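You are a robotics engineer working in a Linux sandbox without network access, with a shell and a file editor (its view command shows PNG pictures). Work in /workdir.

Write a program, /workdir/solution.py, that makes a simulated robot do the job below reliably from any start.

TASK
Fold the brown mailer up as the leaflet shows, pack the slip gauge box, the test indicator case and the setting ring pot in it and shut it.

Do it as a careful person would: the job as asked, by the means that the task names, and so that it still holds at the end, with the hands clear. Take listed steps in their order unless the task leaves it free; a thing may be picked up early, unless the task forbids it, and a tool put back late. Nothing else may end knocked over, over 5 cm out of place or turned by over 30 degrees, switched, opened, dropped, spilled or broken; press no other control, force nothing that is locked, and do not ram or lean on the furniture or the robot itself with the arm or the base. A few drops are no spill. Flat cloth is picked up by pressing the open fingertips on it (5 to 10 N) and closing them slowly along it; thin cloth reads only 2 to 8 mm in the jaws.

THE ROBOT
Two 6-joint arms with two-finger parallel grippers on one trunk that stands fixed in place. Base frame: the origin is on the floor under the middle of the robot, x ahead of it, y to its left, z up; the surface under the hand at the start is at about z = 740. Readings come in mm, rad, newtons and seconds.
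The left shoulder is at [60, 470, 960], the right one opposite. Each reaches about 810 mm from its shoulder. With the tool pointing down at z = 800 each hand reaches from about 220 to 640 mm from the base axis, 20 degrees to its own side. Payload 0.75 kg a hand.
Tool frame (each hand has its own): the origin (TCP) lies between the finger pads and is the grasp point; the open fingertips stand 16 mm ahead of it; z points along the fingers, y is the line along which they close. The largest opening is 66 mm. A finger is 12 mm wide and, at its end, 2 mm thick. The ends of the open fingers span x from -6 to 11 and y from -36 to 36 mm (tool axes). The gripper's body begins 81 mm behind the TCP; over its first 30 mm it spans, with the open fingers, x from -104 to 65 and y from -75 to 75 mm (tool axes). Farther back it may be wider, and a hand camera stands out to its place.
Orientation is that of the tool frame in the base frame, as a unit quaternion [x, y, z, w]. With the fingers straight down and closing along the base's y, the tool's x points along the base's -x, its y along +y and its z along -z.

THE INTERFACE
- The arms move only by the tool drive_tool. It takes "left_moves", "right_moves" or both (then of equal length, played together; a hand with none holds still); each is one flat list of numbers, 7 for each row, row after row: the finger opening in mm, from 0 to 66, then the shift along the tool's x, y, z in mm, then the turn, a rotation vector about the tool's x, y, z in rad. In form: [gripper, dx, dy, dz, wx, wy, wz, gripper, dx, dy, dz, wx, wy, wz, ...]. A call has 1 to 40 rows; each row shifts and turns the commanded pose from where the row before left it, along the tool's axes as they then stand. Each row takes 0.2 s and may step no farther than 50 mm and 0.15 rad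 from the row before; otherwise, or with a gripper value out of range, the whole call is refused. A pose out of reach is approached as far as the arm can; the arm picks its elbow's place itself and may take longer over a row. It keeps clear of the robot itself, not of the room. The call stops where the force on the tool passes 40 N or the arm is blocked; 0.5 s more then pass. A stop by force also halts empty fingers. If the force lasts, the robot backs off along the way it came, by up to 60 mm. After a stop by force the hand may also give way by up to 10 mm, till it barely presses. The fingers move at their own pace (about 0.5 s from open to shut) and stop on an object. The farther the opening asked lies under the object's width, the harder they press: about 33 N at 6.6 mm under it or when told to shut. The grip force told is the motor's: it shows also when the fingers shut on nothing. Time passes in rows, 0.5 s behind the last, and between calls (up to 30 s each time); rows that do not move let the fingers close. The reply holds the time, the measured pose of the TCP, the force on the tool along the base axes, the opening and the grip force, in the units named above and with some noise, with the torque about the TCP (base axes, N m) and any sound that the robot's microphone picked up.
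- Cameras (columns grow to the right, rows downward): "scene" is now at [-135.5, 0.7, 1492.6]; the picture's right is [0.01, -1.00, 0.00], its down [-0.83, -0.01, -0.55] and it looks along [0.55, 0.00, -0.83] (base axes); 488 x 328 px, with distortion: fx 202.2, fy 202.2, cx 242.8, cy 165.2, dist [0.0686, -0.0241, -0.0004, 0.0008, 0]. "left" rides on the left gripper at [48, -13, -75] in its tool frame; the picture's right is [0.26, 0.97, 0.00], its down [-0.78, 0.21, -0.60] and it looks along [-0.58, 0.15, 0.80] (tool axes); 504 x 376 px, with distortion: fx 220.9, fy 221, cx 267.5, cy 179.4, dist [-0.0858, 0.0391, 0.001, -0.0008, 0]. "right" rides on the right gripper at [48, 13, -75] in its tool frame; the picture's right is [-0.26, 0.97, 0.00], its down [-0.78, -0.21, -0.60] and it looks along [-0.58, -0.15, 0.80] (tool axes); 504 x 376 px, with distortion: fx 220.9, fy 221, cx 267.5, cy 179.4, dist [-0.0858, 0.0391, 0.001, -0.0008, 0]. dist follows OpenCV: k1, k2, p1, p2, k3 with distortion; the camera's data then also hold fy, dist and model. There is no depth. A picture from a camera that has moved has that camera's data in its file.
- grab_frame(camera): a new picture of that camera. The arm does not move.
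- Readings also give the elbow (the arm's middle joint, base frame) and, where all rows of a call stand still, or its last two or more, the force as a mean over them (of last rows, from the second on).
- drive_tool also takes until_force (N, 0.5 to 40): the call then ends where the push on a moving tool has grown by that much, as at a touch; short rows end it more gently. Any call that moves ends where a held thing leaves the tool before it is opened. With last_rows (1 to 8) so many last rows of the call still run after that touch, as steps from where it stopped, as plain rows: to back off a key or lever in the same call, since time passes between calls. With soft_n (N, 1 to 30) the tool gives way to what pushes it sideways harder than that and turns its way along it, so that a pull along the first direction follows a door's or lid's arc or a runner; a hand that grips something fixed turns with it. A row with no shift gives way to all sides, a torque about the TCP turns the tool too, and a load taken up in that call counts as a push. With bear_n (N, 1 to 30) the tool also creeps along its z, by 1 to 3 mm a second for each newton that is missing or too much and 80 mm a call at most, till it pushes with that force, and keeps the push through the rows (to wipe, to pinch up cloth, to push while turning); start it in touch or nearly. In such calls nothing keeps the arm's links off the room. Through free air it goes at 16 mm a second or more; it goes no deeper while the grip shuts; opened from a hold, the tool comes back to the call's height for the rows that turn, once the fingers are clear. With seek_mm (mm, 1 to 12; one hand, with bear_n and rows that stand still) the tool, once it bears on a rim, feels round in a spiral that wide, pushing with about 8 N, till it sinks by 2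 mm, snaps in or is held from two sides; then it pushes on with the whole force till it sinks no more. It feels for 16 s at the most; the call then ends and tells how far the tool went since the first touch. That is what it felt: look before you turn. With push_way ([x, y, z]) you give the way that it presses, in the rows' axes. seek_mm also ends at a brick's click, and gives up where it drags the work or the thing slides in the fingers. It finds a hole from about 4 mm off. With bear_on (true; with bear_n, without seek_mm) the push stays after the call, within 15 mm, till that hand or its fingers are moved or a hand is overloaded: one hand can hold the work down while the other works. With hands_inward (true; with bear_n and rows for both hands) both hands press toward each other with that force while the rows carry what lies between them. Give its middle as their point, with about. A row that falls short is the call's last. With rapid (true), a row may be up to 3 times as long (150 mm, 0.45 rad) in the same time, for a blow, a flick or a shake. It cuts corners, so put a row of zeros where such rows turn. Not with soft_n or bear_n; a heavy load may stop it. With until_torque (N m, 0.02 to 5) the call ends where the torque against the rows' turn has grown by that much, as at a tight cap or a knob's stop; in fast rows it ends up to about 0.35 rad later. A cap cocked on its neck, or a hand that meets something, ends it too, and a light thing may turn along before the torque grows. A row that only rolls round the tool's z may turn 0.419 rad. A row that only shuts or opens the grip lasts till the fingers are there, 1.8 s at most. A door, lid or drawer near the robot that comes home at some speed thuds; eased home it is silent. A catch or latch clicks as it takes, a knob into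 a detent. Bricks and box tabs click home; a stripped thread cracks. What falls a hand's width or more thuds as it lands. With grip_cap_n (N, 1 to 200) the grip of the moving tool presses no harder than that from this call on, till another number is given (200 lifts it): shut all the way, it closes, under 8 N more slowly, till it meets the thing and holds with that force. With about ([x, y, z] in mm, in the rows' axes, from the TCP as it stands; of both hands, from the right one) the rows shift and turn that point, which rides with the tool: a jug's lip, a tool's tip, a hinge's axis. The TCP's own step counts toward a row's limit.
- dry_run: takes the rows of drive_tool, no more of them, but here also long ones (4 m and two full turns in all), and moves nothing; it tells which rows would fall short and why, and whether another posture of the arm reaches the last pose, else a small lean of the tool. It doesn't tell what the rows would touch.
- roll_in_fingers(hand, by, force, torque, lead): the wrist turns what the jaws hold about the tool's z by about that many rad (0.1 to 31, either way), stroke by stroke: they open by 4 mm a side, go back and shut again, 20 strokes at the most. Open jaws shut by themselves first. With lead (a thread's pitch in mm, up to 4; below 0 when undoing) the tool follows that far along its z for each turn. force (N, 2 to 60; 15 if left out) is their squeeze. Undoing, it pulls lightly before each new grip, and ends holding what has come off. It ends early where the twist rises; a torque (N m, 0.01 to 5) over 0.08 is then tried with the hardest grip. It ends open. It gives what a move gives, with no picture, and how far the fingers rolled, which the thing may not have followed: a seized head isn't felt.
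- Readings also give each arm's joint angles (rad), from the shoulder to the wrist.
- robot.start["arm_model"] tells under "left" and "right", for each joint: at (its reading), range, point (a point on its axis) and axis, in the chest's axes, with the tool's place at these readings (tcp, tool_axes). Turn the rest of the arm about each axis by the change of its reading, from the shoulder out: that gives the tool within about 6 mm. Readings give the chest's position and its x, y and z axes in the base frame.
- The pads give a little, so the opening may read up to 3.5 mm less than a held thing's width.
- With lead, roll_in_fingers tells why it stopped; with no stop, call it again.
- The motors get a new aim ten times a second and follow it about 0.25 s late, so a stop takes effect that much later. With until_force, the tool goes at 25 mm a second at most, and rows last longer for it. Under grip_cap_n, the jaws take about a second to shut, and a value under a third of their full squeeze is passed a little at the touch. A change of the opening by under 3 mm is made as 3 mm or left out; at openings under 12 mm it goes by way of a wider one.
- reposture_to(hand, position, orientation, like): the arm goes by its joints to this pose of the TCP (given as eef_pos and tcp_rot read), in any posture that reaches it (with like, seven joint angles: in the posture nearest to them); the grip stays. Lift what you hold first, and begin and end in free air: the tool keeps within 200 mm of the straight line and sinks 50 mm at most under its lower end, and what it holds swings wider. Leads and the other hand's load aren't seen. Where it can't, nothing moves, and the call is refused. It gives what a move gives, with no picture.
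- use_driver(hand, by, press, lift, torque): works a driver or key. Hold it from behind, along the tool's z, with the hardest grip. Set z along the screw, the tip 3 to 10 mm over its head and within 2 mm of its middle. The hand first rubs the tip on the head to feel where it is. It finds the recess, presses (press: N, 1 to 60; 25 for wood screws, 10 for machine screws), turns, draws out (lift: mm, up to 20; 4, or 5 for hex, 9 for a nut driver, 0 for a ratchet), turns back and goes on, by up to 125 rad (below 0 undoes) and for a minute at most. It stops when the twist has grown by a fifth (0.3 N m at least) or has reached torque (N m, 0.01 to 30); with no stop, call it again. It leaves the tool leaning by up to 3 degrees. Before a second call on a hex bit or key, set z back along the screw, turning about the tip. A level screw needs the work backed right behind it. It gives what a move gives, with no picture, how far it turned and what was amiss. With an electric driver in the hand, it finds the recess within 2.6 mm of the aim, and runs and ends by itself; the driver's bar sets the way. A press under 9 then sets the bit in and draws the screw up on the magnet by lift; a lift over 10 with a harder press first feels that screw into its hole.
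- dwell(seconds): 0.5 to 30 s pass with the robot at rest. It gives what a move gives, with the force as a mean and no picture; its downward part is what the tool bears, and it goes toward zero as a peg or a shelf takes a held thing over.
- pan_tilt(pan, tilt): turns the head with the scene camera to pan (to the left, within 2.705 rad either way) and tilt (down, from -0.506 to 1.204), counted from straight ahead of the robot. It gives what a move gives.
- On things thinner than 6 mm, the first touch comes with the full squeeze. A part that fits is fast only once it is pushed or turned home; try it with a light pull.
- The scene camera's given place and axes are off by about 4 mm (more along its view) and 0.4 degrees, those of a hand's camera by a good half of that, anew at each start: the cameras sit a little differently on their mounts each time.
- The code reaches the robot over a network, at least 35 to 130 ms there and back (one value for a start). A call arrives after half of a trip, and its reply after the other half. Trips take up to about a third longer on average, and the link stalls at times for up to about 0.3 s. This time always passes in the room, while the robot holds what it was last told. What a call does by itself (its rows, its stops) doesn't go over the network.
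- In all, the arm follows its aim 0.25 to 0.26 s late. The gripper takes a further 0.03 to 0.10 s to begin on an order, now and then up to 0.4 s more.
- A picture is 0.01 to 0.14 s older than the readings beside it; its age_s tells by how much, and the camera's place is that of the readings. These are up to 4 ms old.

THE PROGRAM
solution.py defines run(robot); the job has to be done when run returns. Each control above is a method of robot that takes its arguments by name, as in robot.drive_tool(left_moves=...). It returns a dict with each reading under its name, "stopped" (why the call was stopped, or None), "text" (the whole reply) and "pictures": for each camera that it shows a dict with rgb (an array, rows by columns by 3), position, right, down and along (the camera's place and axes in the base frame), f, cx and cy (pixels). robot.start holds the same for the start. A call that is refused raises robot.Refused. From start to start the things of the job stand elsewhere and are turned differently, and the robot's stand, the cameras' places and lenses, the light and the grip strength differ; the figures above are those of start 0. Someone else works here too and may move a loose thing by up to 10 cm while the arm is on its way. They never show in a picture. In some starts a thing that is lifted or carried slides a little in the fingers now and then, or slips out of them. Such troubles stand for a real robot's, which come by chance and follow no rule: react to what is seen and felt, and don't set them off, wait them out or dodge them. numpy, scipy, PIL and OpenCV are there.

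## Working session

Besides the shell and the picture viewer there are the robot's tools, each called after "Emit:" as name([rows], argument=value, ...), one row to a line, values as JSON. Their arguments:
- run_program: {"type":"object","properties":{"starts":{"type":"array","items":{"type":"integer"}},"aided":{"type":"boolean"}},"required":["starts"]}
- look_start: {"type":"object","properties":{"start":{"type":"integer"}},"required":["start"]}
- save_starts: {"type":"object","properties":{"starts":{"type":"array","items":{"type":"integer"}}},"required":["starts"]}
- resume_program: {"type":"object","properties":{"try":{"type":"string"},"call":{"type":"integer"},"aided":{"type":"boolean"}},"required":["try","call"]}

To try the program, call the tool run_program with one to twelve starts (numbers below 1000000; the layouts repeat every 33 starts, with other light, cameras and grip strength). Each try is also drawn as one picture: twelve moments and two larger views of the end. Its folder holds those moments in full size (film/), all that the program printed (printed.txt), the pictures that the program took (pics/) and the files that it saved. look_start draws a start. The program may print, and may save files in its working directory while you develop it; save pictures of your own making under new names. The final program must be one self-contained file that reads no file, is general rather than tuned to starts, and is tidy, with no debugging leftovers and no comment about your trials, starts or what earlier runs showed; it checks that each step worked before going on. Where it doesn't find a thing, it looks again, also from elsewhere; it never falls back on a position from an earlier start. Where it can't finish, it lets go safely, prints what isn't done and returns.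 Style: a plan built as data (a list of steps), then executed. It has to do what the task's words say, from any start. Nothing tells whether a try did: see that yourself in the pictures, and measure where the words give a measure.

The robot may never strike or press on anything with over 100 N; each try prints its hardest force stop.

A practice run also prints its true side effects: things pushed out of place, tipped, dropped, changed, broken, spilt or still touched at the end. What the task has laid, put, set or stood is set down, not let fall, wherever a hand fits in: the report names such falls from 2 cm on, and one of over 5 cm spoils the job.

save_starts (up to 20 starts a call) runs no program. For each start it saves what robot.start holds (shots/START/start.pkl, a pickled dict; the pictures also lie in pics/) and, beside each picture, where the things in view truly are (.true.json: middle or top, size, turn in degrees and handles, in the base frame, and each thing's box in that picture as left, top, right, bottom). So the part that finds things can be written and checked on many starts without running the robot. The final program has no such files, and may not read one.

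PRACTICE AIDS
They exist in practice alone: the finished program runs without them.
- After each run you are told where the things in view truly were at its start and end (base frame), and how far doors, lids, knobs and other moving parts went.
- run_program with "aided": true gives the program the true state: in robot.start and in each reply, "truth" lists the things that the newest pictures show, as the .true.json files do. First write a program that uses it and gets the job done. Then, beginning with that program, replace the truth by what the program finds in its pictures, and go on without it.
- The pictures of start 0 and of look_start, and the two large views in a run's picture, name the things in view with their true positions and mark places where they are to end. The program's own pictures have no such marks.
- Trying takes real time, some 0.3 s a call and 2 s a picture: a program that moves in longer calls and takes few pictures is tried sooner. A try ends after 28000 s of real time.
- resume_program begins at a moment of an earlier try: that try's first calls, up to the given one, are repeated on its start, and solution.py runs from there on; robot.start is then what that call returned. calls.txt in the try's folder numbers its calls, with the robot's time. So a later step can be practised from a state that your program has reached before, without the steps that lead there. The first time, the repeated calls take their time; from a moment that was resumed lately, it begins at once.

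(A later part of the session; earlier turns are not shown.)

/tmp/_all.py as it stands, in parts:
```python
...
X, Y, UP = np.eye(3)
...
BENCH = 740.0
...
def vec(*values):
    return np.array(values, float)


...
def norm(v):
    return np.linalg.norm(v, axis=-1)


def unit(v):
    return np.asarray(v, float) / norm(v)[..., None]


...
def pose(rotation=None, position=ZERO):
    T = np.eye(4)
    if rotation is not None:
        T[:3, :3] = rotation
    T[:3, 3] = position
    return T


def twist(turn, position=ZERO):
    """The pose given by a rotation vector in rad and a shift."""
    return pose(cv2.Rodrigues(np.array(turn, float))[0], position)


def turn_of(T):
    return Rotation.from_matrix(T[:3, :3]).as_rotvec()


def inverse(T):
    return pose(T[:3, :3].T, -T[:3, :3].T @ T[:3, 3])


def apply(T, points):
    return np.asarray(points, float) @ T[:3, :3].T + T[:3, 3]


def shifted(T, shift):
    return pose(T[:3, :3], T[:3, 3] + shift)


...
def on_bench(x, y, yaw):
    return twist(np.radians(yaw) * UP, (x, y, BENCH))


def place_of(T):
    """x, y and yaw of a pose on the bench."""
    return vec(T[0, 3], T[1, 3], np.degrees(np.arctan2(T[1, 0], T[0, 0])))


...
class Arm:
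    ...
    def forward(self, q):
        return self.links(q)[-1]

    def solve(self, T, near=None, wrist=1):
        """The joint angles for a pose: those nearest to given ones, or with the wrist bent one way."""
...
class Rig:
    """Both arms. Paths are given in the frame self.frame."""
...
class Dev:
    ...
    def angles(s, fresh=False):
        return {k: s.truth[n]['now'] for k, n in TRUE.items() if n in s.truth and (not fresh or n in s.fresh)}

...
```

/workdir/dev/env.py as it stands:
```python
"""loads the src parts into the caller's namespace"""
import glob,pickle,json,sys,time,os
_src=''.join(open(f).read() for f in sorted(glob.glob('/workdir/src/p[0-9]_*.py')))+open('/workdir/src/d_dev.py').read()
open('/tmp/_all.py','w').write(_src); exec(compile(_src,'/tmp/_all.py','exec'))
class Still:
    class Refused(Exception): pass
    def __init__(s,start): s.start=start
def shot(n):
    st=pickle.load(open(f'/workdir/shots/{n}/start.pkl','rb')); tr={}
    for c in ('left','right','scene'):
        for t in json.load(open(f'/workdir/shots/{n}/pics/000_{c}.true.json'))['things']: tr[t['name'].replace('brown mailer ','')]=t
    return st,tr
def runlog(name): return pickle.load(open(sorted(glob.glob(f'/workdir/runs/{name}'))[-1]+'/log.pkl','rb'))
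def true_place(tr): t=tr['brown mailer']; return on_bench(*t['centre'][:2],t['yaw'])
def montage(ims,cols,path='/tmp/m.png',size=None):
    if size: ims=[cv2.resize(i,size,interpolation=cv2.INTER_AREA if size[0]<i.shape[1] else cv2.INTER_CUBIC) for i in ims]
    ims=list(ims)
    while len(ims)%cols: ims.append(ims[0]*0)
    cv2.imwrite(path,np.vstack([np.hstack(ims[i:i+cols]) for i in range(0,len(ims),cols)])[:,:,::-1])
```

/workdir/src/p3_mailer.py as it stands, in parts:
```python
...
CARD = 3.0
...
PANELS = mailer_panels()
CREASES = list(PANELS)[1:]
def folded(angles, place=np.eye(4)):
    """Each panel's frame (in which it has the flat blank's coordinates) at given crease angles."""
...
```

View /tmp/m.png

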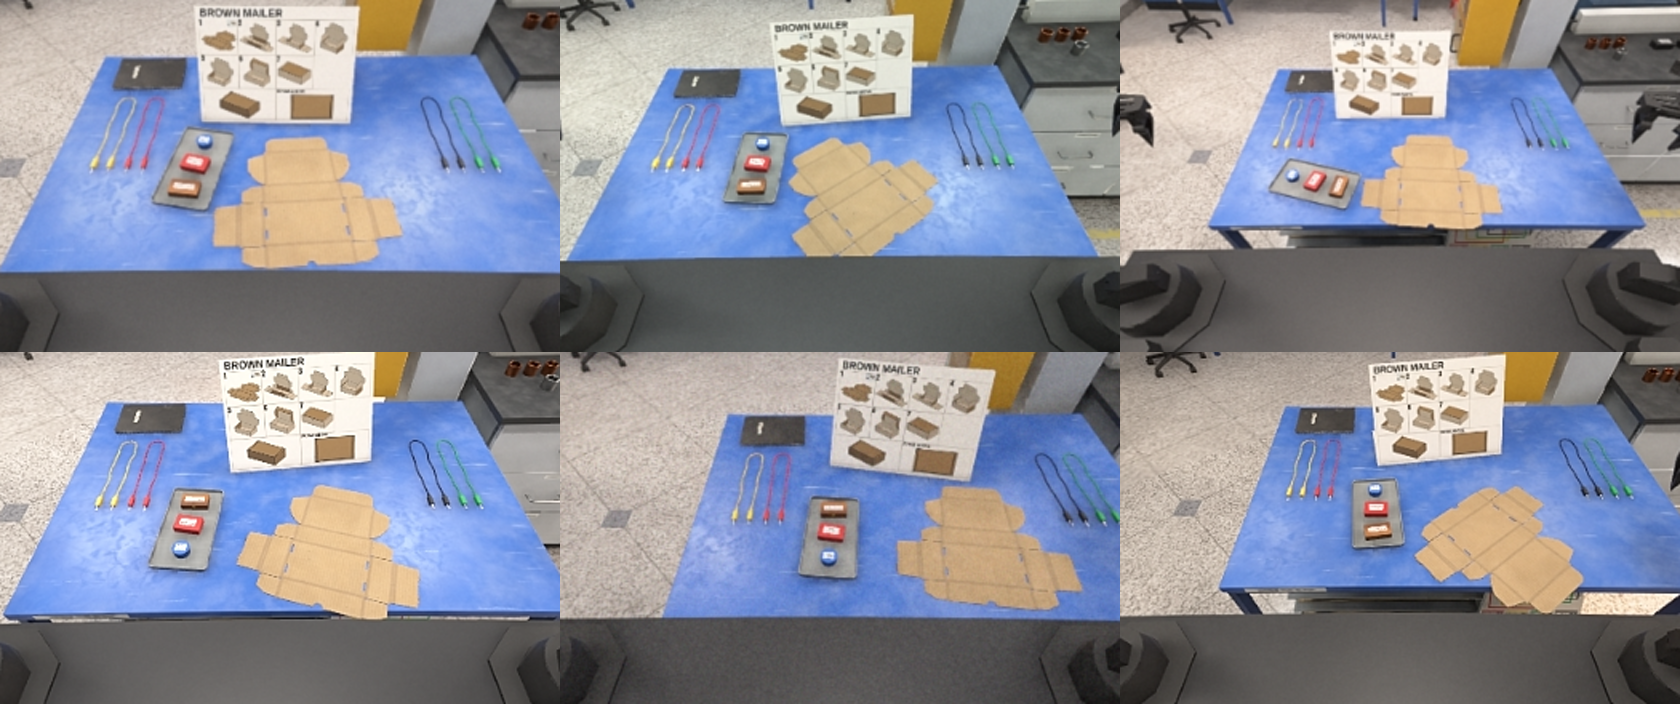

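```bash
cd /workdir; cat >> src/p3_mailer.py <<'EOF'


def carries(crease, panel):
    """Whether a panel turns with a crease."""
    return panel == crease or panel != 'base' and carries(crease, PANELS[panel].parent)


def rim_points():
    """Points along all outlines: the number of the panel, the place and the outward direction."""
    rows = []
    loops = [(i, panel.outline, 1) for i, panel in enumerate(PANELS.values())]
    for i, loop, sense in loops + [(0, slot, -1) for slot in SLOTS]:
        sense *= np.sign(cv2.contourArea(np.float32(loop), True))
        for a, b in zip(loop, np.roll(loop, -1, 0)):
            count, (dx, dy) = max(1, round(norm(b - a) / 6)), sense * unit(b - a)
            rows += [(i, *a + (b - a) * (k + 0.5) / count, CARD / 2, dy, -dx, 0) for k in range(count)]
    rows = vec(*rows)
    return rows[:, 0].astype(int), rows[:, 1:4], rows[:, 4:]


def panel_map():
    """The flat blank as a picture of panel numbers, two pixels to the mm."""
    numbers = np.full((1120, 1120), -1, np.int16)
    for i, loop in [*enumerate(panel.outline for panel in PANELS.values()), *((-1, s) for s in SLOTS)]:
        cv2.fillPoly(numbers, [np.int32(np.round((loop + 280) * 2))], i)
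    return numbers


SLOTS = [vec((-2.3, -12.2), (2.3, -12.2), (2.3, 12.2), (-2.3, 12.2)) + (x, y)
         for x in (-91.3, 91.3) for y in (-30, 30)]
RIM_PANELS, RIM_POINTS, RIM_NORMALS = rim_points()
PANEL_MAP = panel_map()
CARRIED = np.array([[carries(crease, panel) for panel in PANELS] for crease in CREASES])


def meetings(frames, eye, points):
    """For each panel and point, the share of the way from the eye at which the panel is met."""
    T = vec(*map(inverse, frames.values()))
    start, rays = (T[:, :3, :3] @ eye + T[:, :3, 3])[..., None], T[:, :3, :3] @ (points - eye).T
    shares = []
    for height in (0, CARD):
        share = (height - start[:, 2]) / (rays[:, 2] + 1e-9)
        u, v = (np.clip((start[:, i] + share * rays[:, i] + 280.25) * 2, 0, 1119).astype(int)
                for i in (0, 1))
        met = (PANEL_MAP[v, u] == np.arange(len(T))[:, None]) & (share > 0)
        shares.append(np.where(met, share, np.inf))
    return np.minimum(*shares)
EOF
cat > src/p4_vision.py <<'EOF'


# ---------------------------------------------------------------------------------------- pictures

GRID = 4.0
BENCH_GRID = np.stack([*np.mgrid[60:1100:GRID, -900:900:GRID], np.full((260, 450), BENCH)], -1)


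class View:
    """A picture without its distortion, its camera's pose, and how unsure that is (mm, degrees)."""

    def __init__(self, picture, camera, slack):
        self.camera, self.slack = camera, np.repeat([slack[0], np.radians(slack[1])], 3)
        self.lens = vec((picture['f'], 0, picture['cx']), (0, picture['fy'], picture['cy']), (0, 0, 1))
        plain = cv2.undistort(np.float32(picture['rgb']), self.lens, vec(*picture['dist']))
        red, green, blue = cv2.split(cv2.GaussianBlur(plain, (0, 0), 0.6) + 8)
        self.light, self.tint = (red + green + blue) / 3, red - blue
        self.warmth, self.greenness = np.log(red / blue), np.log(green ** 2 / red / blue)
        tan = np.clip(np.minimum.reduce([(self.warmth - 0.14) / 0.1, (self.greenness + 0.16) / 0.08,
                                         (0.36 - self.greenness) / 0.08]), 0, 1)
        bright = np.percentile(self.light, 80)
        clear = np.clip(np.maximum((abs(self.warmth) - 0.14) / 0.1, self.light / bright * 5 - 3.2), 0, 1)
        # 1 on card, -1 on what surely is none, 0 on the dark grey of the robot
        self.card = np.float32(tan - (1 - tan) * clear * (self.warmth < 0.14) - (1 - tan) * (self.warmth > 0.3))

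    @property
    def eye(self):
        return self.camera[:3, 3]

    def pixels(self, points):
        seen = (points - self.eye) @ self.camera[:3, :3] @ self.lens.T
        return seen[..., :2] / np.maximum(seen[..., 2:], 10)

    def sample(self, image, points):
        """The values of an image at a two-dimensional array of points."""
        return cv2.remap(image, np.float32(self.pixels(points)), None, cv2.INTER_LINEAR)

    def hide(self, points, margin):
        """Takes what lies behind a convex body for unknown."""
        hull = cv2.convexHull(np.int32(np.clip(self.pixels(points), -3000, 3000)))
        cv2.fillConvexPoly(self.card, hull, 0)
        cv2.polylines(self.card, [hull], True, 0, 2 * margin)

    def shadow(self, points):
        """The points of the bench that lie behind given ones."""
        return self.eye + (points - self.eye) * (self.eye[2] - BENCH) / (self.eye[2] - points[..., 2:])

    def rim(self, frames):
        """The rim points in sight: which, where, the way across the rim, and whether card is behind."""
        T = vec(*frames.values())[RIM_PANELS]
        points = np.einsum('nij,nj->ni', T[:, :3, :3], RIM_POINTS) + T[:, :3, 3]
        outward, face = np.einsum('nij,nj->ni', T[:, :3, :3], RIM_NORMALS), T[:, :3, 2]
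        sight = self.eye - points
        face = -face * np.sign((sight * face).sum(1) * (sight * outward).sum(1))[:, None]
        points += face * CARD / 2
        across = unit(np.cross(sight, np.cross(face, outward)))
        across *= np.sign((across * (outward + face)).sum(1))[:, None]
        depth = (points - self.eye) @ self.camera[:3, 2]
        across *= depth[:, None] / self.lens[0, 0]
        u, v = self.pixels(points).T
        chosen = np.flatnonzero((depth > 40) & (abs(u - self.card.shape[1] / 2) < self.card.shape[1] / 2 + 20)
                                & (abs(v - self.card.shape[0] / 2) < self.card.shape[0] / 2 + 20))
        points, across = points[chosen], across[chosen]
        beside = meetings(frames, self.eye, points + 2 * across).min(0)
        free = np.isinf(beside) | ((beside - 1) * norm(sight[chosen]) > 8)
        free &= (1 - meetings(frames, self.eye, points).min(0)) * norm(sight[chosen]) < 6
        return chosen[free], points[free], across[free], np.isfinite(beside[free])

    def profiles(self, points, across, backed, reach):
        """Pixel offsets across the rim, and for each point how much each looks like the rim."""
        steps = np.arange(-reach - 2, reach + 2.1, 0.5)
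        probes = points[:, None] + steps[:, None] * across[:, None]
        card, tint, light = (self.sample(image, probes) for image in (self.card, self.tint, self.light))
        inside, outside, level = card[:, :-8] > 0.3, card[:, 8:], light[:, 4:-4] + 20
        bare = np.where(inside & (outside < -0.3), tint[:, 3:-5] - tint[:, 5:-3], 0)
        on_card = np.where(inside & (outside > 0.3), abs(light[:, 3:-5] - light[:, 5:-3]), 0)
        seen = (np.abs(card[:, len(steps) // 2 + np.r_[-4, 4]]) > 0.3).all(1)
        return steps[4:-4], np.maximum(np.where(backed[:, None], on_card, bare), 0) / level, seen

    def misses(self, frames, reach):
        """The rim points that are found, with the way across and how many pixels off they lie."""
        chosen, points, across, backed = self.rim(frames)
        if not len(chosen):
            return chosen, points, across, np.zeros(0), 0
        steps, strength, seen = self.profiles(points, across, backed, reach)
        best = (strength * np.exp(-0.5 * (steps / reach) ** 2)).argmax(1)
        weights = strength ** 2 * (abs(steps - steps[best, None]) <= 1.5)
        found = (strength[np.arange(len(best)), best] > 0.04) & (~backed | (reach <= 4))
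        misses = weights[found] @ steps / weights[found].sum(1)
        share = (abs(misses[~backed[found]]) < 1.5).sum() / max(1, (seen & ~backed | found & ~backed).sum())
        return chosen[found], points[found], across[found], misses, share


Fit = namedtuple('Fit', 'place angles cameras spread information shares count')


def nudged(camera, change):
    return twist(change[3:]) @ shifted(camera, -camera[:3, 3]) + pose(np.zeros((3, 3)), camera[:3, 3] + change[:3]) * (np.arange(4) < 3)[:, None]


def fit_rim(views, place, angles, spread, reaches):
    """Fits the mailer's place and creases, and the cameras, to the rim in the pictures.

    spread tells how unsure x, y, yaw and each crease are beforehand.
    """
    given = [view.camera for view in views]
    start = np.r_[place, [angles.get(name, 0) for name in CREASES], np.zeros(6 * len(views))]
    prior = np.diag(np.concatenate([np.maximum(spread, 1e-3), *(view.slack for view in views)]) ** -2.0)
    state, size = start.copy(), 3 + len(CREASES)
    for reach in reaches:
        frames = folded(dict(zip(CREASES, state[3:])), on_bench(*state[:3]))
        axes = vec(UP, *(frames[name][:3, :3] @ PANELS[name].axis for name in CREASES)) * np.radians(1)
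        pivots = vec(frames['base'][:3, 3], *(apply(frames[name], PANELS[name].point) for name in CREASES))
        slopes, misses, shares = [], [], []
        for i, view in enumerate(views):
            own = slice(size + 6 * i, size + 6 * i + 6)
            view.camera = pose((twist(state[own][3:]) @ given[i])[:3, :3], given[i][:3, 3] + state[own][:3])
            chosen, points, across, miss, share = view.misses(frames, reach)
            per_mm = across / (across ** 2).sum(1, keepdims=True)
            slope = np.zeros((len(chosen), len(state)))
            slope[:, :2] = per_mm[:, :2]
            slope[:, 2:size] = np.einsum('nki,ni->nk', np.cross(axes, points[:, None] - pivots), per_mm)
            slope[:, 3:size] *= CARRIED.T[RIM_PANELS[chosen]]
            slope[:, own] = -np.c_[per_mm, np.cross(points - view.eye, per_mm)]
            slopes, misses, shares = slopes + [slope], misses + [miss], shares + [share]
        slope, miss, change = np.vstack(slopes), np.concatenate(misses), np.zeros(len(state))
        for tolerance in np.geomspace(reach, max(0.7, reach / 5), 6):
            weighted = slope.T / (1 + ((miss - slope @ change) / tolerance) ** 2) / max(1.5, reach / 2) ** 2
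            information = weighted @ slope
            change = np.linalg.solve(information + prior, weighted @ miss - prior @ (state - start))
        state = state + change
    cameras = []
    for view, camera, change in zip(views, given, state[size:].reshape(-1, 6)):
        view.camera = camera
        cameras.append(pose((twist(change[3:]) @ camera)[:3, :3], camera[:3, 3] + change[:3]))
    return Fit(state[:3], dict(zip(CREASES, state[3:])), cameras,
               np.sqrt(np.diag(np.linalg.inv(information + prior)))[:size], information, shares, len(miss))


def best_place(evidence, shapes_at, guess, distance, yaws):
    """The place near a guess at which shapes on the bench cover the most evidence, and that share."""
    best = (-np.inf, guess)
    cell = (vec(*guess[:2]) - BENCH_GRID[0, 0, :2]) / GRID
    for yaw in yaws:
        stamp = np.zeros((200, 200), np.float32)
        for shape, value in shapes_at(on_bench(*guess[:2], yaw)):
            cv2.fillPoly(stamp, [np.int32(((shape[:, :2] - guess[:2])[:, ::-1] / GRID + 100) * 16)], value, shift=4)
        scores = cv2.filter2D(evidence, -1, stamp, borderType=cv2.BORDER_CONSTANT) / np.abs(stamp).sum()
        scores[norm(BENCH_GRID[..., :2] - guess[:2]) > distance] = -np.inf
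        cell = np.unravel_index(scores.argmax(), scores.shape)
        best = max(best, (scores[cell], vec(*BENCH_GRID[cell][:2], yaw)), key=lambda found: found[0])
    return best[1], best[0]


def outlines(frames):
    return [apply(frame, np.c_[PANELS[name].outline, np.full(len(PANELS[name].outline), CARD / 2)])
            for name, frame in frames.items()]


def seek_mailer(view, angles, guess, distance, yaws):
    def shapes_at(place):
        return [(view.shadow(outline), 1) for outline in outlines(folded(angles, place))]
    return best_place(view.sample(view.card, BENCH_GRID), shapes_at, guess, distance, yaws)
EOF
cat >> dev/env.py <<'EOF'
def scene_pose(p): return pose(Rotation.from_matrix(np.c_[p['right'],p['down'],p['along']]).as_matrix(),p['position'])
def draw(view,frames,camera=None,sc=2,card=False,rgb=None):
    c0=view.camera; view.camera=c0 if camera is None else camera
    im=np.uint8(np.clip(np.dstack([view.card*120+128]*3) if card else rgb,0,255)); im=cv2.resize(im,None,fx=sc,fy=sc,interpolation=cv2.INTER_CUBIC)
    ch,P,ac,bk=view.rim(frames)
    for (u,v),b in zip((view.pixels(P)+.5)*sc-.5,bk): cv2.circle(im,(int(u*16),int(v*16)),20,(0,255,0) if b else (255,0,0),-1,cv2.LINE_AA,4)
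    view.camera=c0; return im
def plain(p): return cv2.undistort(p['rgb'],vec((p['f'],0,p['cx']),(0,p['fy'],p['cy']),(0,0,1)),vec(*p['dist']))
EOF
cat > /tmp/t3.py <<'EOF'
exec(open('/workdir/dev/env.py').read())
ims=[]
for s in (14,26,28,9,3,31):
    L=runlog(f'069_start{s}'); p=L['pics'][0]; rig=Rig(Still(p['r'])); v=View(p,scene_pose(p),(4,.4)); t=time.time()
    pl,sc=seek_mailer(v,{},vec(420,-150,0),450,np.arange(-180,180,6)); t1=time.time()-t
    f=fit_rim([v],pl,{},np.r_[20,20,10,np.zeros(16)],(4,3,2,2)); print(s,pl,'%.2f'%sc,f.place,place_of(true_place(p['truth'])),f.shares,f.count,t1,time.time()-t)
    out=[]
    for p in L['pics'][1:]:
        a=getattr(rig,p['cam']); cam=a.forward(p['q'][a.name])@a.lens_mount; v=View(p,cam,(15,2.5)); t=time.time()
        g=fit_rim([v],f.place,{},np.zeros(19),(28,20,14,9,6,4,3,3)); out.append('%.2f/%d'%(g.shares[0],g.count))
        if s==26 and len(ims)<6: ims+=[draw(v,folded({},on_bench(*g.place)),g.cameras[0],rgb=plain(p))[::-1,::-1],draw(v,folded({},on_bench(*g.place)),card=True)[::-1,::-1]]
    print(*out,time.time()-t)
montage(ims,2,size=(756,564))
EOF
python3 /tmp/t3.py
```

```text
14 [340. -68. -84.] 0.87 [339.4 -66.7 -86.3] [339. -64. -86.] [np.float64(0.9386281588447654)] 263 0.6379365921020508 0.6538095474243164
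0.83/178 0.77/181 0.76/136 0.87/183 0.86/209 0.82/166 0.75/161 0.82/170 0.77/155 0.87/169 0.81/180 0.87/193 0.79/138 0.90/189 0.93/224 0.92/151 0.76/149 0.80/155 0.88/141 0.82/154 0.03116130828857422
26 [364. -84. -54.] 0.85 [369.  -84.7 -53.4] [358. -87. -54.] [np.float64(0.9737991266375546)] 225 0.6374092102050781 0.652411937713623
0.92/207 0.85/188 0.77/174 0.87/201 0.84/221 0.86/170 0.83/159 0.88/180 0.81/166 0.92/165 0.81/224 0.83/183 0.77/167 0.98/190 0.95/241 0.82/167 0.80/158 0.90/201 0.81/131 0.88/171 0.033653974533081055
28 [ 384. -100.  -96.] 0.85 [ 394.2 -103.5  -93.1] [ 389. -111.  -93.] [np.float64(0.9004149377593361)] 226 0.6516368389129639 0.6685166358947754
0.82/174 0.86/193 0.74/118 0.91/209 0.92/212 0.80/130 0.69/129 0.83/177 0.78/151 0.85/190 0.83/188 0.80/220 0.72/108 0.88/173 0.92/227 0.89/158 0.70/159 0.77/154 0.87/125 0.81/166 0.031884193420410156
9 [ 356. -116. -108.] 0.86 [ 358.5 -119.8 -105.6] [ 352. -125. -106.] [np.float64(0.9568627450980393)] 246 0.6512739658355713 0.666395902633667
0.79/172 0.82/228 0.71/113 0.87/180 0.91/235 0.89/163 0.70/143 0.64/151 0.85/142 0.77/190 0.86/190 0.88/201 0.81/145 0.93/208 0.91/210 0.81/137 0.74/162 0.81/174 0.80/153 0.79/155 0.0310823917388916
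3 [ 360. -356.  -96.] 0.80 [ 372.8 -365.6  -95.8] [ 360. -369.  -96.] [np.float64(0.9429657794676806)] 249 0.6421964168548584 0.6575987339019775
0.90/214 0.86/202 0.88/218 0.77/175 0.88/193 0.74/137 0.91/171 0.79/165 0.76/152 0.80/152 0.80/130 0.83/176 0.03219294548034668
31 [ 468. -244.  126.] 0.89 [ 470.9 -239.9  128.7] [ 471. -247.  129.] [np.float64(0.8333333333333334)] 235 0.6044278144836426 0.6198098659515381
0.63/140 0.75/157 0.62/115 0.87/200 0.67/165 0.71/154 0.62/132 0.81/207 0.67/155 0.82/155 0.90/168 0.60/143 0.79/163 0.98/207 0.77/151 0.70/110 0.88/120 0.66/129 0.82/160 0.030201435089111328
```

View /tmp/m.png

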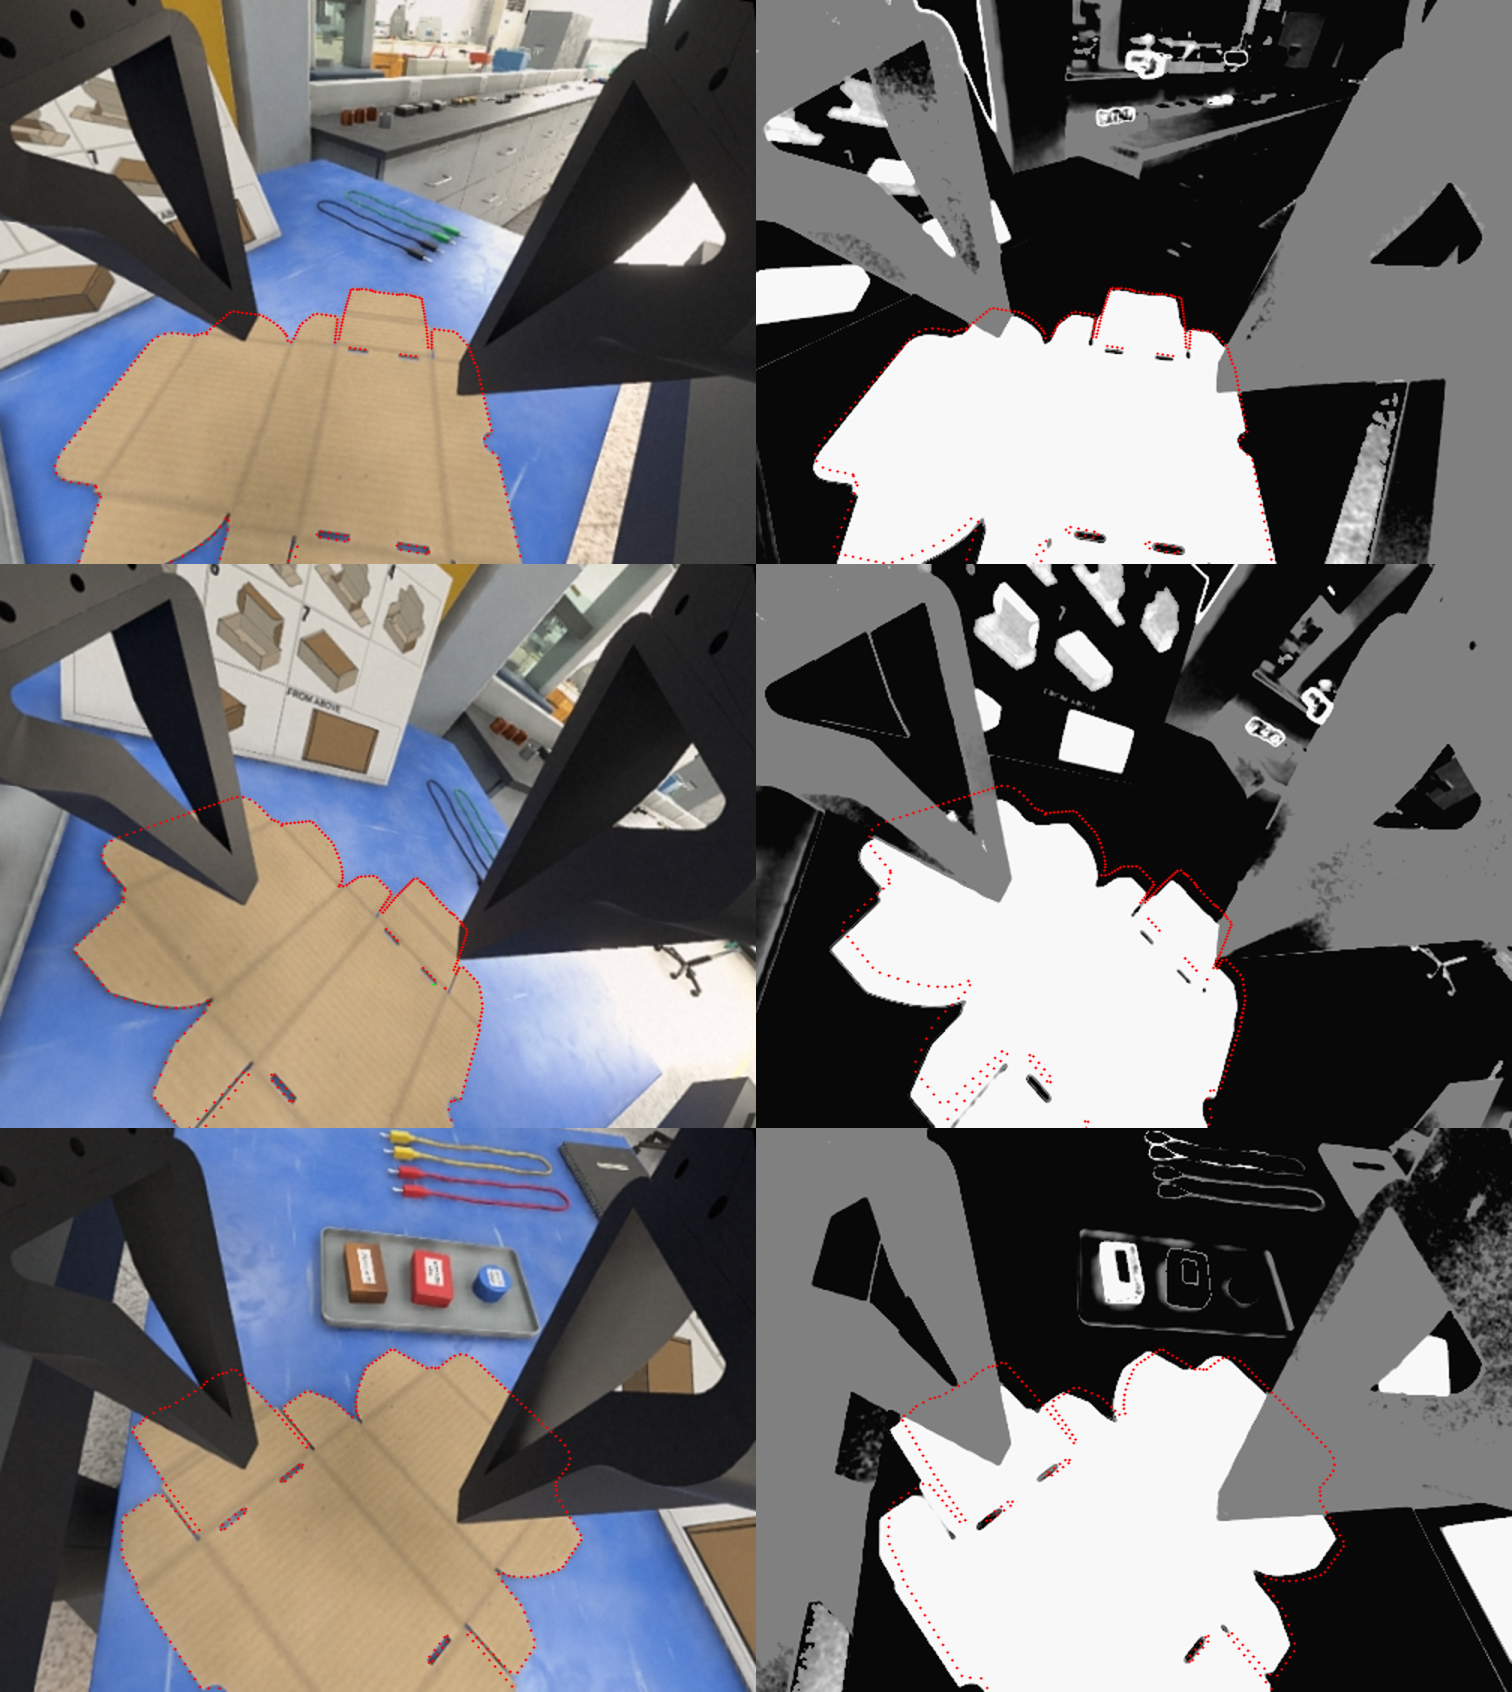

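```bash
cd /workdir; cat > /tmp/t4.py <<'EOF'
exec(open('/workdir/dev/env.py').read())
np.set_printoptions(precision=2)
acc=[[] for _ in RIM_POINTS]; D={}
for s in (14,26,28,9,3,31):
    L=runlog(f'069_start{s}'); p=L['pics'][0]; rig=Rig(Still(p['r'])); v=View(p,scene_pose(p),(4,.4))
    pl=place_of(true_place(p['truth'])); D[s]=[]
    for p in L['pics'][1:]:
        a=getattr(rig,p['cam']); cam=a.forward(p['q'][a.name])@a.lens_mount; v=View(p,cam,(15,2.5))
        g=fit_rim([v],pl,{},np.zeros(19),(28,20,14,9,6,4,3,3)); v.camera=g.cameras[0]
        ch,P,ac,m,_=v.misses(folded({},on_bench(*pl)),4); N=apply(pose(on_bench(*pl)[:3,:3]),RIM_NORMALS[ch]); k=(unit(ac)*N).sum(1)
        for c,mm,kk in zip(ch,m*norm(ac)/k,k):
            if kk>.75: acc[c].append(mm)
        D[s].append((a.name,p['q'][a.name],g.cameras[0],g.information[-6:,-6:],pl))
pickle.dump(D,open('/tmp/cal.pkl','wb'))
names=list(PANELS); seen=set()
for i,n in enumerate(names):
    if 'left' in n: continue
    out=[]
    for c in np.flatnonzero(RIM_PANELS==i):
        P=RIM_POINTS[c]
        if P[0]<-1: continue
        m=np.flatnonzero((norm(RIM_POINTS-P*(-1,1,1))<.5)&(norm(RIM_NORMALS-RIM_NORMALS[c]*(-1,1,1))<.1)); a=acc[c]+(acc[m[0]] if len(m) else [])
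        if len(a)>8: out.append('(%.0f,%.0f)%+.1f'%(*P[:2],np.median(a)))
    print(n,*out)
EOF
python3 /tmp/t4.py
cat > /tmp/t5.py <<'EOF'
exec(open('/workdir/dev/env.py').read())
np.set_printoptions(precision=2)
D=pickle.load(open('/tmp/cal.pkl','rb')); st,_=shot(0); rig=Rig(Still(st))
def cal(V,sig=(0.4,0.12)):
    pl=V[0][4]; B0=on_bench(*pl); Q=np.diag(np.repeat([sig[0],np.radians(sig[1])],3)**2)
    W=[np.linalg.cholesky(np.linalg.inv(np.linalg.inv(H)/4+Q)).T for _,_,_,H,_ in V]
    S=np.r_[np.tile(np.r_[np.full(6,np.radians(1.3)),np.full(3,2.5),np.full(3,np.radians(.3))],2),6,6,.5]
    def errs(x):
        x=x*S; out=[]
        for h,q,cam,H,_ in V:
            a=getattr(rig,h); y=x[:12] if h=='left' else x[12:24]
            C=B0@inverse(on_bench(*(pl+x[24:])))@a.forward(q+y[:6])@a.lens_mount@twist(y[9:],y[6:9])
            out.append(np.r_[(C-cam)[:3,3],turn_of(C@inverse(cam))])
        return np.array(out)
    r=optimize.least_squares(lambda x: np.r_[np.concatenate([w@e for w,e in zip(W,errs(x))]),x],np.zeros(27))
    return r.x*S,errs(r.x),np.sqrt(np.diag(np.linalg.inv(r.jac.T@r.jac)))*S,r.cost
for s,V in D.items():
    x,e,sd,c=cal(V); print(s,'cost %.0f n %d'%(c,len(V)),'blank',x[24:],sd[24:],'rms',e[:,:3].std(0),np.degrees(e[:,3:].std(0)))
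    for o in (0,12): print('   ',np.degrees(x[o:o+6]),x[o+6:o+9],np.degrees(x[o+9:o+12]),'| sd',np.degrees(sd[o:o+6]),sd[o+6:o+9])
EOF
python3 /tmp/t5.py
```

```text
base (91,-42)+0.8 (94,-39)-0.3 (94,-33)-0.4 (94,-27)-0.5 (94,-21)-0.4 (91,-18)+0.3 (89,-21)-0.2 (89,-27)-0.3 (89,-33)-0.4 (89,-39)-0.3 (91,18)+0.6 (94,21)-0.5 (94,27)-0.5 (94,33)-0.4 (94,39)-0.4 (91,42)+0.9 (89,39)-0.2 (89,33)-0.2 (89,27)-0.2 (89,21)-0.2
front (4,-101)-1.1 (9,-106)-1.1 (14,-110)-0.3 (20,-110)-0.0 (26,-110)-0.0 (32,-110)+0.0 (38,-110)+0.0 (44,-110)-0.0 (50,-110)-0.0 (56,-110)+0.0 (62,-110)-0.0 (68,-110)-0.1 (74,-110)-0.1 (80,-110)-0.1 (86,-110)-0.1 (92,-110)-0.2
back (95,107)+0.6 (92,110)-0.8
lid (87,113)+5.0 (87,210)+1.7 (87,216)-0.1 (84,219)+0.0
tuck (82,222)+0.3 (82,229)+0.2 (82,236)+0.0 (82,243)-0.1 (81,250)-0.5 (78,256)-0.7 (74,262)-0.9 (67,264)-0.3 (60,265)+0.2 (54,265)+0.2 (48,265)+0.3 (42,265)+0.2 (36,265)+0.2 (30,265)+0.2 (24,265)+0.2 (18,265)+0.2 (12,265)+0.2 (6,265)+0.2 (0,265)+0.2
right front ear (104,-59)-1.8 (109,-59)-1.3 (115,-60)-1.1 (121,-60)-1.0 (144,-62)-0.7 (146,-65)+0.0 (146,-71)+0.3 (146,-77)+0.3 (146,-83)+0.3 (146,-89)+0.2 (143,-94)-0.0 (138,-97)+0.1 (132,-100)+0.1 (126,-104)+0.0 (120,-105)+0.3 (115,-106)+0.2 (109,-107)+0.1 (103,-107)-0.2 (98,-108)-0.2
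right back ear (144,62)-1.1 (146,65)+0.1 (146,71)+0.5 (146,77)+0.4 (146,83)+0.4 (146,89)+0.2 (143,94)-0.3 (138,97)-0.2 (132,100)-0.2 (126,104)-0.2 (120,105)-0.1 (115,106)-0.2 (109,107)-0.4 (103,107)-0.5 (98,108)-0.5
right wing (90,113)-0.8 (96,115)-0.4 (101,117)-0.7 (104,120)-0.5 (108,124)-0.3 (112,128)-0.4 (116,133)-0.3 (120,139)-0.4 (123,145)-0.3 (126,150)-0.2 (129,155)-0.4 (130,161)-0.1 (130,166)+0.2 (130,172)+0.1 (130,178)+0.1 (130,183)+0.1 (130,189)+0.1 (130,195)-0.4 (128,198)-0.6 (122,200)-0.3 (117,202)-0.2 (111,204)+0.1 (106,206)+0.1 (101,207)+0.2 (95,209)+0.3 (90,211)+0.4
right outer (101,-54)+1.6 (107,-54)+1.3 (113,-54)+1.9 (119,-54)+2.1 (125,-54)+2.1 (131,-54)+1.6 (137,-54)+1.2 (142,-54)+2.3 (148,-54)+2.6 (148,54)+2.6 (142,54)+2.5 (137,54)+3.5 (131,54)+2.4 (119,54)+2.1 (113,54)+2.0 (101,54)+1.7
right top (155,-54)-0.1 (155,54)-0.3
right inner (161,54)-0.6 (168,53)-0.5 (174,53)-0.5 (180,53)-0.5 (186,52)-0.5 (193,52)-0.4 (199,52)-0.4 (205,51)-0.7 (208,48)-0.1 (208,43)+0.3 (210,40)+0.2 (211,36)+0.1 (211,30)+0.2 (211,23)+0.2 (210,20)-0.2 (208,16)+0.2 (208,10)+0.0 (208,3)+0.0 (208,-3)+0.0 (208,-10)+0.1 (208,-16)+0.2 (210,-20)-0.3 (211,-23)+0.1 (211,-30)+0.2 (211,-36)+0.2 (210,-40)+0.2 (208,-43)+0.2 (208,-48)-0.1 (205,-51)-0.6 (199,-52)-0.5 (193,-52)-0.4 (186,-52)-0.4 (180,-53)-0.4 (174,-53)-0.4 (168,-53)-0.5 (161,-54)-0.5
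14 cost 41 n 20 blank [0.51 2.41 0.05] [0.59 0.48 0.09] rms [0.74 0.84 0.75] [0.12 0.15 0.08]
    [-1.55  0.29 -0.1   2.53  1.89  1.63] [-0.29  0.59  0.31] [-0.05 -0.12 -0.19] | sd [0.06 0.11 0.16 0.05 0.09 0.31] [0.4  0.38 0.41]
    [-0.66  0.01 -0.05  2.68 -0.56  1.55] [1.22 0.51 1.51] [-0.45  0.1   0.16] | sd [0.07 0.1  0.14 0.05 0.09 0.31] [0.42 0.38 0.38]
26 cost 39 n 20 blank [1.45 0.35 0.26] [0.58 0.49 0.08] rms [0.75 0.7  0.77] [0.13 0.13 0.08]
    [-0.77 -0.1   0.25  1.79 -0.01 -3.47] [-0.55  0.08 -2.46] [-0.3  -0.05  0.2 ] | sd [0.06 0.11 0.16 0.06 0.09 0.31] [0.4  0.37 0.42]
    [ 0.73  0.02  0.01 -1.28 -0.67  2.49] [-1.45 -0.91  2.73] [-0.31  0.2   0.34] | sd [0.07 0.09 0.13 0.05 0.08 0.31] [0.42 0.35 0.36]
28 cost 45 n 20 blank [-1.5   2.05 -0.46] [0.55 0.5  0.08] rms [1.02 0.85 0.84] [0.15 0.16 0.11]
    [ 0.79  0.32 -0.13 -2.7   0.59 -1.31] [1.42 0.29 0.94] [-0.09  0.01  0.07] | sd [0.06 0.12 0.17 0.06 0.09 0.31] [0.38 0.42 0.45]
    [ 0.41 -0.01 -0.16 -0.2   0.41  4.07] [ 0.76 -3.05  1.78] [-0.02 -0.1   0.19] | sd [0.07 0.1  0.14 0.05 0.09 0.31] [0.41 0.36 0.38]
9 cost 51 n 20 blank [-2.18  3.41  0.19] [0.57 0.5  0.08] rms [0.87 1.28 0.82] [0.19 0.16 0.11]
    [ 0.    0.13 -0.06 -1.05  1.84  0.6 ] [-1.08 -1.19 -1.7 ] [-0.16  0.11  0.06] | sd [0.06 0.12 0.17 0.05 0.09 0.31] [0.4  0.4  0.46]
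    [-0.05  0.08 -0.34  1.83  0.26 -1.64] [ 2.05 -1.33 -0.29] [-0.33  0.27  0.06] | sd [0.08 0.1  0.13 0.05 0.09 0.31] [0.41 0.37 0.39]
3 cost 35 n 12 blank [-9.95 -0.84 -0.02] [0.6  0.96 0.14] rms [0.49 0.95 0.56] [0.17 0.08 0.11]
    [ 0.51 -0.48  0.71 -0.02  0.13  2.02] [ 1.67 -2.44 -0.09] [-0.09  0.12 -0.07] | sd [0.07 0.29 0.42 0.4  0.32 0.45] [0.9  0.88 1.61]
    [-0.6  -0.08  0.13  0.78  2.95 -5.04] [-3.23 -0.82 -1.24] [-0.41  0.28 -0.07] | sd [0.18 0.09 0.13 0.05 0.09 0.32] [0.46 0.35 0.44]
31 cost 54 n 19 blank [ 1.75  7.36 -0.14] [0.54 0.57 0.07] rms [1.13 0.7  0.86] [0.16 0.2  0.08]
    [ 0.03  0.81 -0.49 -2.9   2.17  2.35] [1.53 0.15 0.17] [-0.21  0.34  0.08] | sd [0.05 0.12 0.18 0.07 0.08 0.31] [0.35 0.37 0.47]
    [-0.57 -0.25 -0.14  3.86 -0.76  3.3 ] [-2.36  0.12 -0.84] [-0.66 -0.08  0.2 ] | sd [0.08 0.09 0.13 0.06 0.09 0.31] [0.45 0.38 0.41]
```

```bash
cd /workdir; cat > /tmp/t6.py <<'EOF'
exec(open('/workdir/dev/env.py').read())
np.set_printoptions(precision=2)
for n in (0,3,14,31,9):
    st,_=shot(n); rig=Rig(Still(st)); print(n,st['chest position'],np.array(st['chest axes'])[0])
    for a in rig.arms:
        m=st['arm_model'][a.name]; q=np.delete(st[a.name+'_joint angles'],2); T=a.forward(q)
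        c=scene_pose(st['pictures'][a.name]); E=pose(Rotation.from_quat(st[a.name+'_tcp_rot']).as_matrix(),st[a.name+'_eef_pos'])
        print('  ',T[:3,3]-st[a.name+'_eef_pos'],np.degrees(turn_of(inverse(T)@E)),'cam',(inverse(E@a.lens_mount)@c)[:3,3],np.degrees(turn_of(inverse(E@a.lens_mount)@c)),{k:st['pictures'][a.name][k] for k in ('f','fy','cx','cy')},st['pictures'][a.name]['dist'])
print(st['arm_model']['left'])
EOF
python3 /tmp/t6.py
```

```text
0 [-0.1, -0.1, 960.1] [ 1. -0.  0.]
   [ 0.27 -0.32  0.31] [-0.08 -0.02 -0.  ] cam [0.48 0.58 0.21] [0.01 0.03 0.09] {'f': 220.9, 'fy': 221.0, 'cx': 267.5, 'cy': 179.4} [-0.09  0.04  0.   -0.    0.  ]
   [-0.06  0.24  0.64] [ 0.09 -0.06 -0.  ] cam [-0.2  -0.11 -0.03] [-0.01 -0.03  0.12] {'f': 220.9, 'fy': 221.0, 'cx': 267.5, 'cy': 179.4} [-0.09  0.04  0.   -0.    0.  ]
3 [-0.0, 0.0, 960.2] [1. 0. 0.]
   [-0.22 -0.24 -0.04] [-0.02 -0.09 -0.06] cam [-0.03 -0.04 -0.31] [0.03 0.1  0.05] {'f': 220.9, 'fy': 221.0, 'cx': 267.5, 'cy': 179.4} [-0.09  0.04  0.   -0.    0.  ]
   [-0.44 -0.15  0.22] [-0.03 -0.1   0.11] cam [-0.48 -0.07 -0.05] [ 0.01  0.09 -0.11] {'f': 220.9, 'fy': 221.0, 'cx': 267.5, 'cy': 179.4} [-0.09  0.04  0.   -0.    0.  ]
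14 [0.1, 0.0, 960.0] [1. 0. 0.]
   [0.07 0.34 0.18] [0.06 0.01 0.07] cam [ 0.65 -0.29 -0.38] [-0.08  0.02 -0.08] {'f': 220.9, 'fy': 221.0, 'cx': 267.5, 'cy': 179.4} [-0.09  0.04  0.   -0.    0.  ]
   [-0.77  0.14 -0.16] [-0.02 -0.12 -0.04] cam [-0.46 -0.2  -0.27] [-0.07 -0.06 -0.07] {'f': 220.9, 'fy': 221.0, 'cx': 267.5, 'cy': 179.4} [-0.09  0.04  0.   -0.    0.  ]
31 [-0.0, 0.1, 960.1] [1. 0. 0.]
   [ 0.2  -0.04 -0.17] [-0.03 -0.1  -0.05] cam [-0.31 -0.34 -0.28] [0.02 0.04 0.04] {'f': 220.9, 'fy': 221.0, 'cx': 267.5, 'cy': 179.4} [-0.09  0.04  0.   -0.    0.  ]
   [-0.19  0.11  0.01] [-0.02 -0.08  0.08] cam [-0.09 -0.16  0.35] [ 0.1   0.01 -0.07] {'f': 220.9, 'fy': 221.0, 'cx': 267.5, 'cy': 179.4} [-0.09  0.04  0.   -0.    0.  ]
9 [-0.0, -0.1, 960.1] [1. 0. 0.]
   [-0.55 -0.09  0.11] [-0.  -0.1 -0. ] cam [-0.37  0.24 -0.15] [ 0.01 -0.01 -0.01] {'f': 220.9, 'fy': 221.0, 'cx': 267.5, 'cy': 179.4} [-0.09  0.04  0.   -0.    0.  ]
   [-0.34 -0.29 -0.05] [ 0.04 -0.09  0.06] cam [ 0.27 -0.1   0.29] [-0.02  0.02  0.01] {'f': 220.9, 'fy': 221.0, 'cx': 267.5, 'cy': 179.4} [-0.09  0.04  0.   -0.    0.  ]
{'at': [0.7011, 0.09948, 0.0, 1.59872, -0.00017, 1.45822, 0.69726], 'range': [[-3.05433, 3.05433], [-1.81514, 1.22173], [0.0, 0.0], [0.03491, 3.10669], [-3.05433, 3.05433], [-1.8326, 2.19911], [-3.05433, 3.05433]], 'point': [[60.0, 470.0, -48.0], [60.0, 470.0, 0.0], [60.0, 470.0, 0.0], [128.0, 412.6, 292.6], [279.6, 284.6, 267.2], [355.4, 220.6, 254.5], [354.3, 221.6, 149.8]], 'axis': [[0.0, 0.0, -1.0], [0.645, 0.7642, 0.0], [0.0, 0.0, 0.0], [0.645, 0.7642, 0.0], [-0.758, 0.6398, 0.1271], [0.645, 0.7642, 0.0001], [0.0113, -0.0097, 0.9999]], 'slides': [False, False, False, False, False, False, False], 'tcp': [353.3, 222.6, 54.8], 'tool_axes': [[-0.9999, 0.0029, 0.0106], [0.003, 0.9999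, 0.0097], [-0.0105, 0.0097, -0.9999]]}
```

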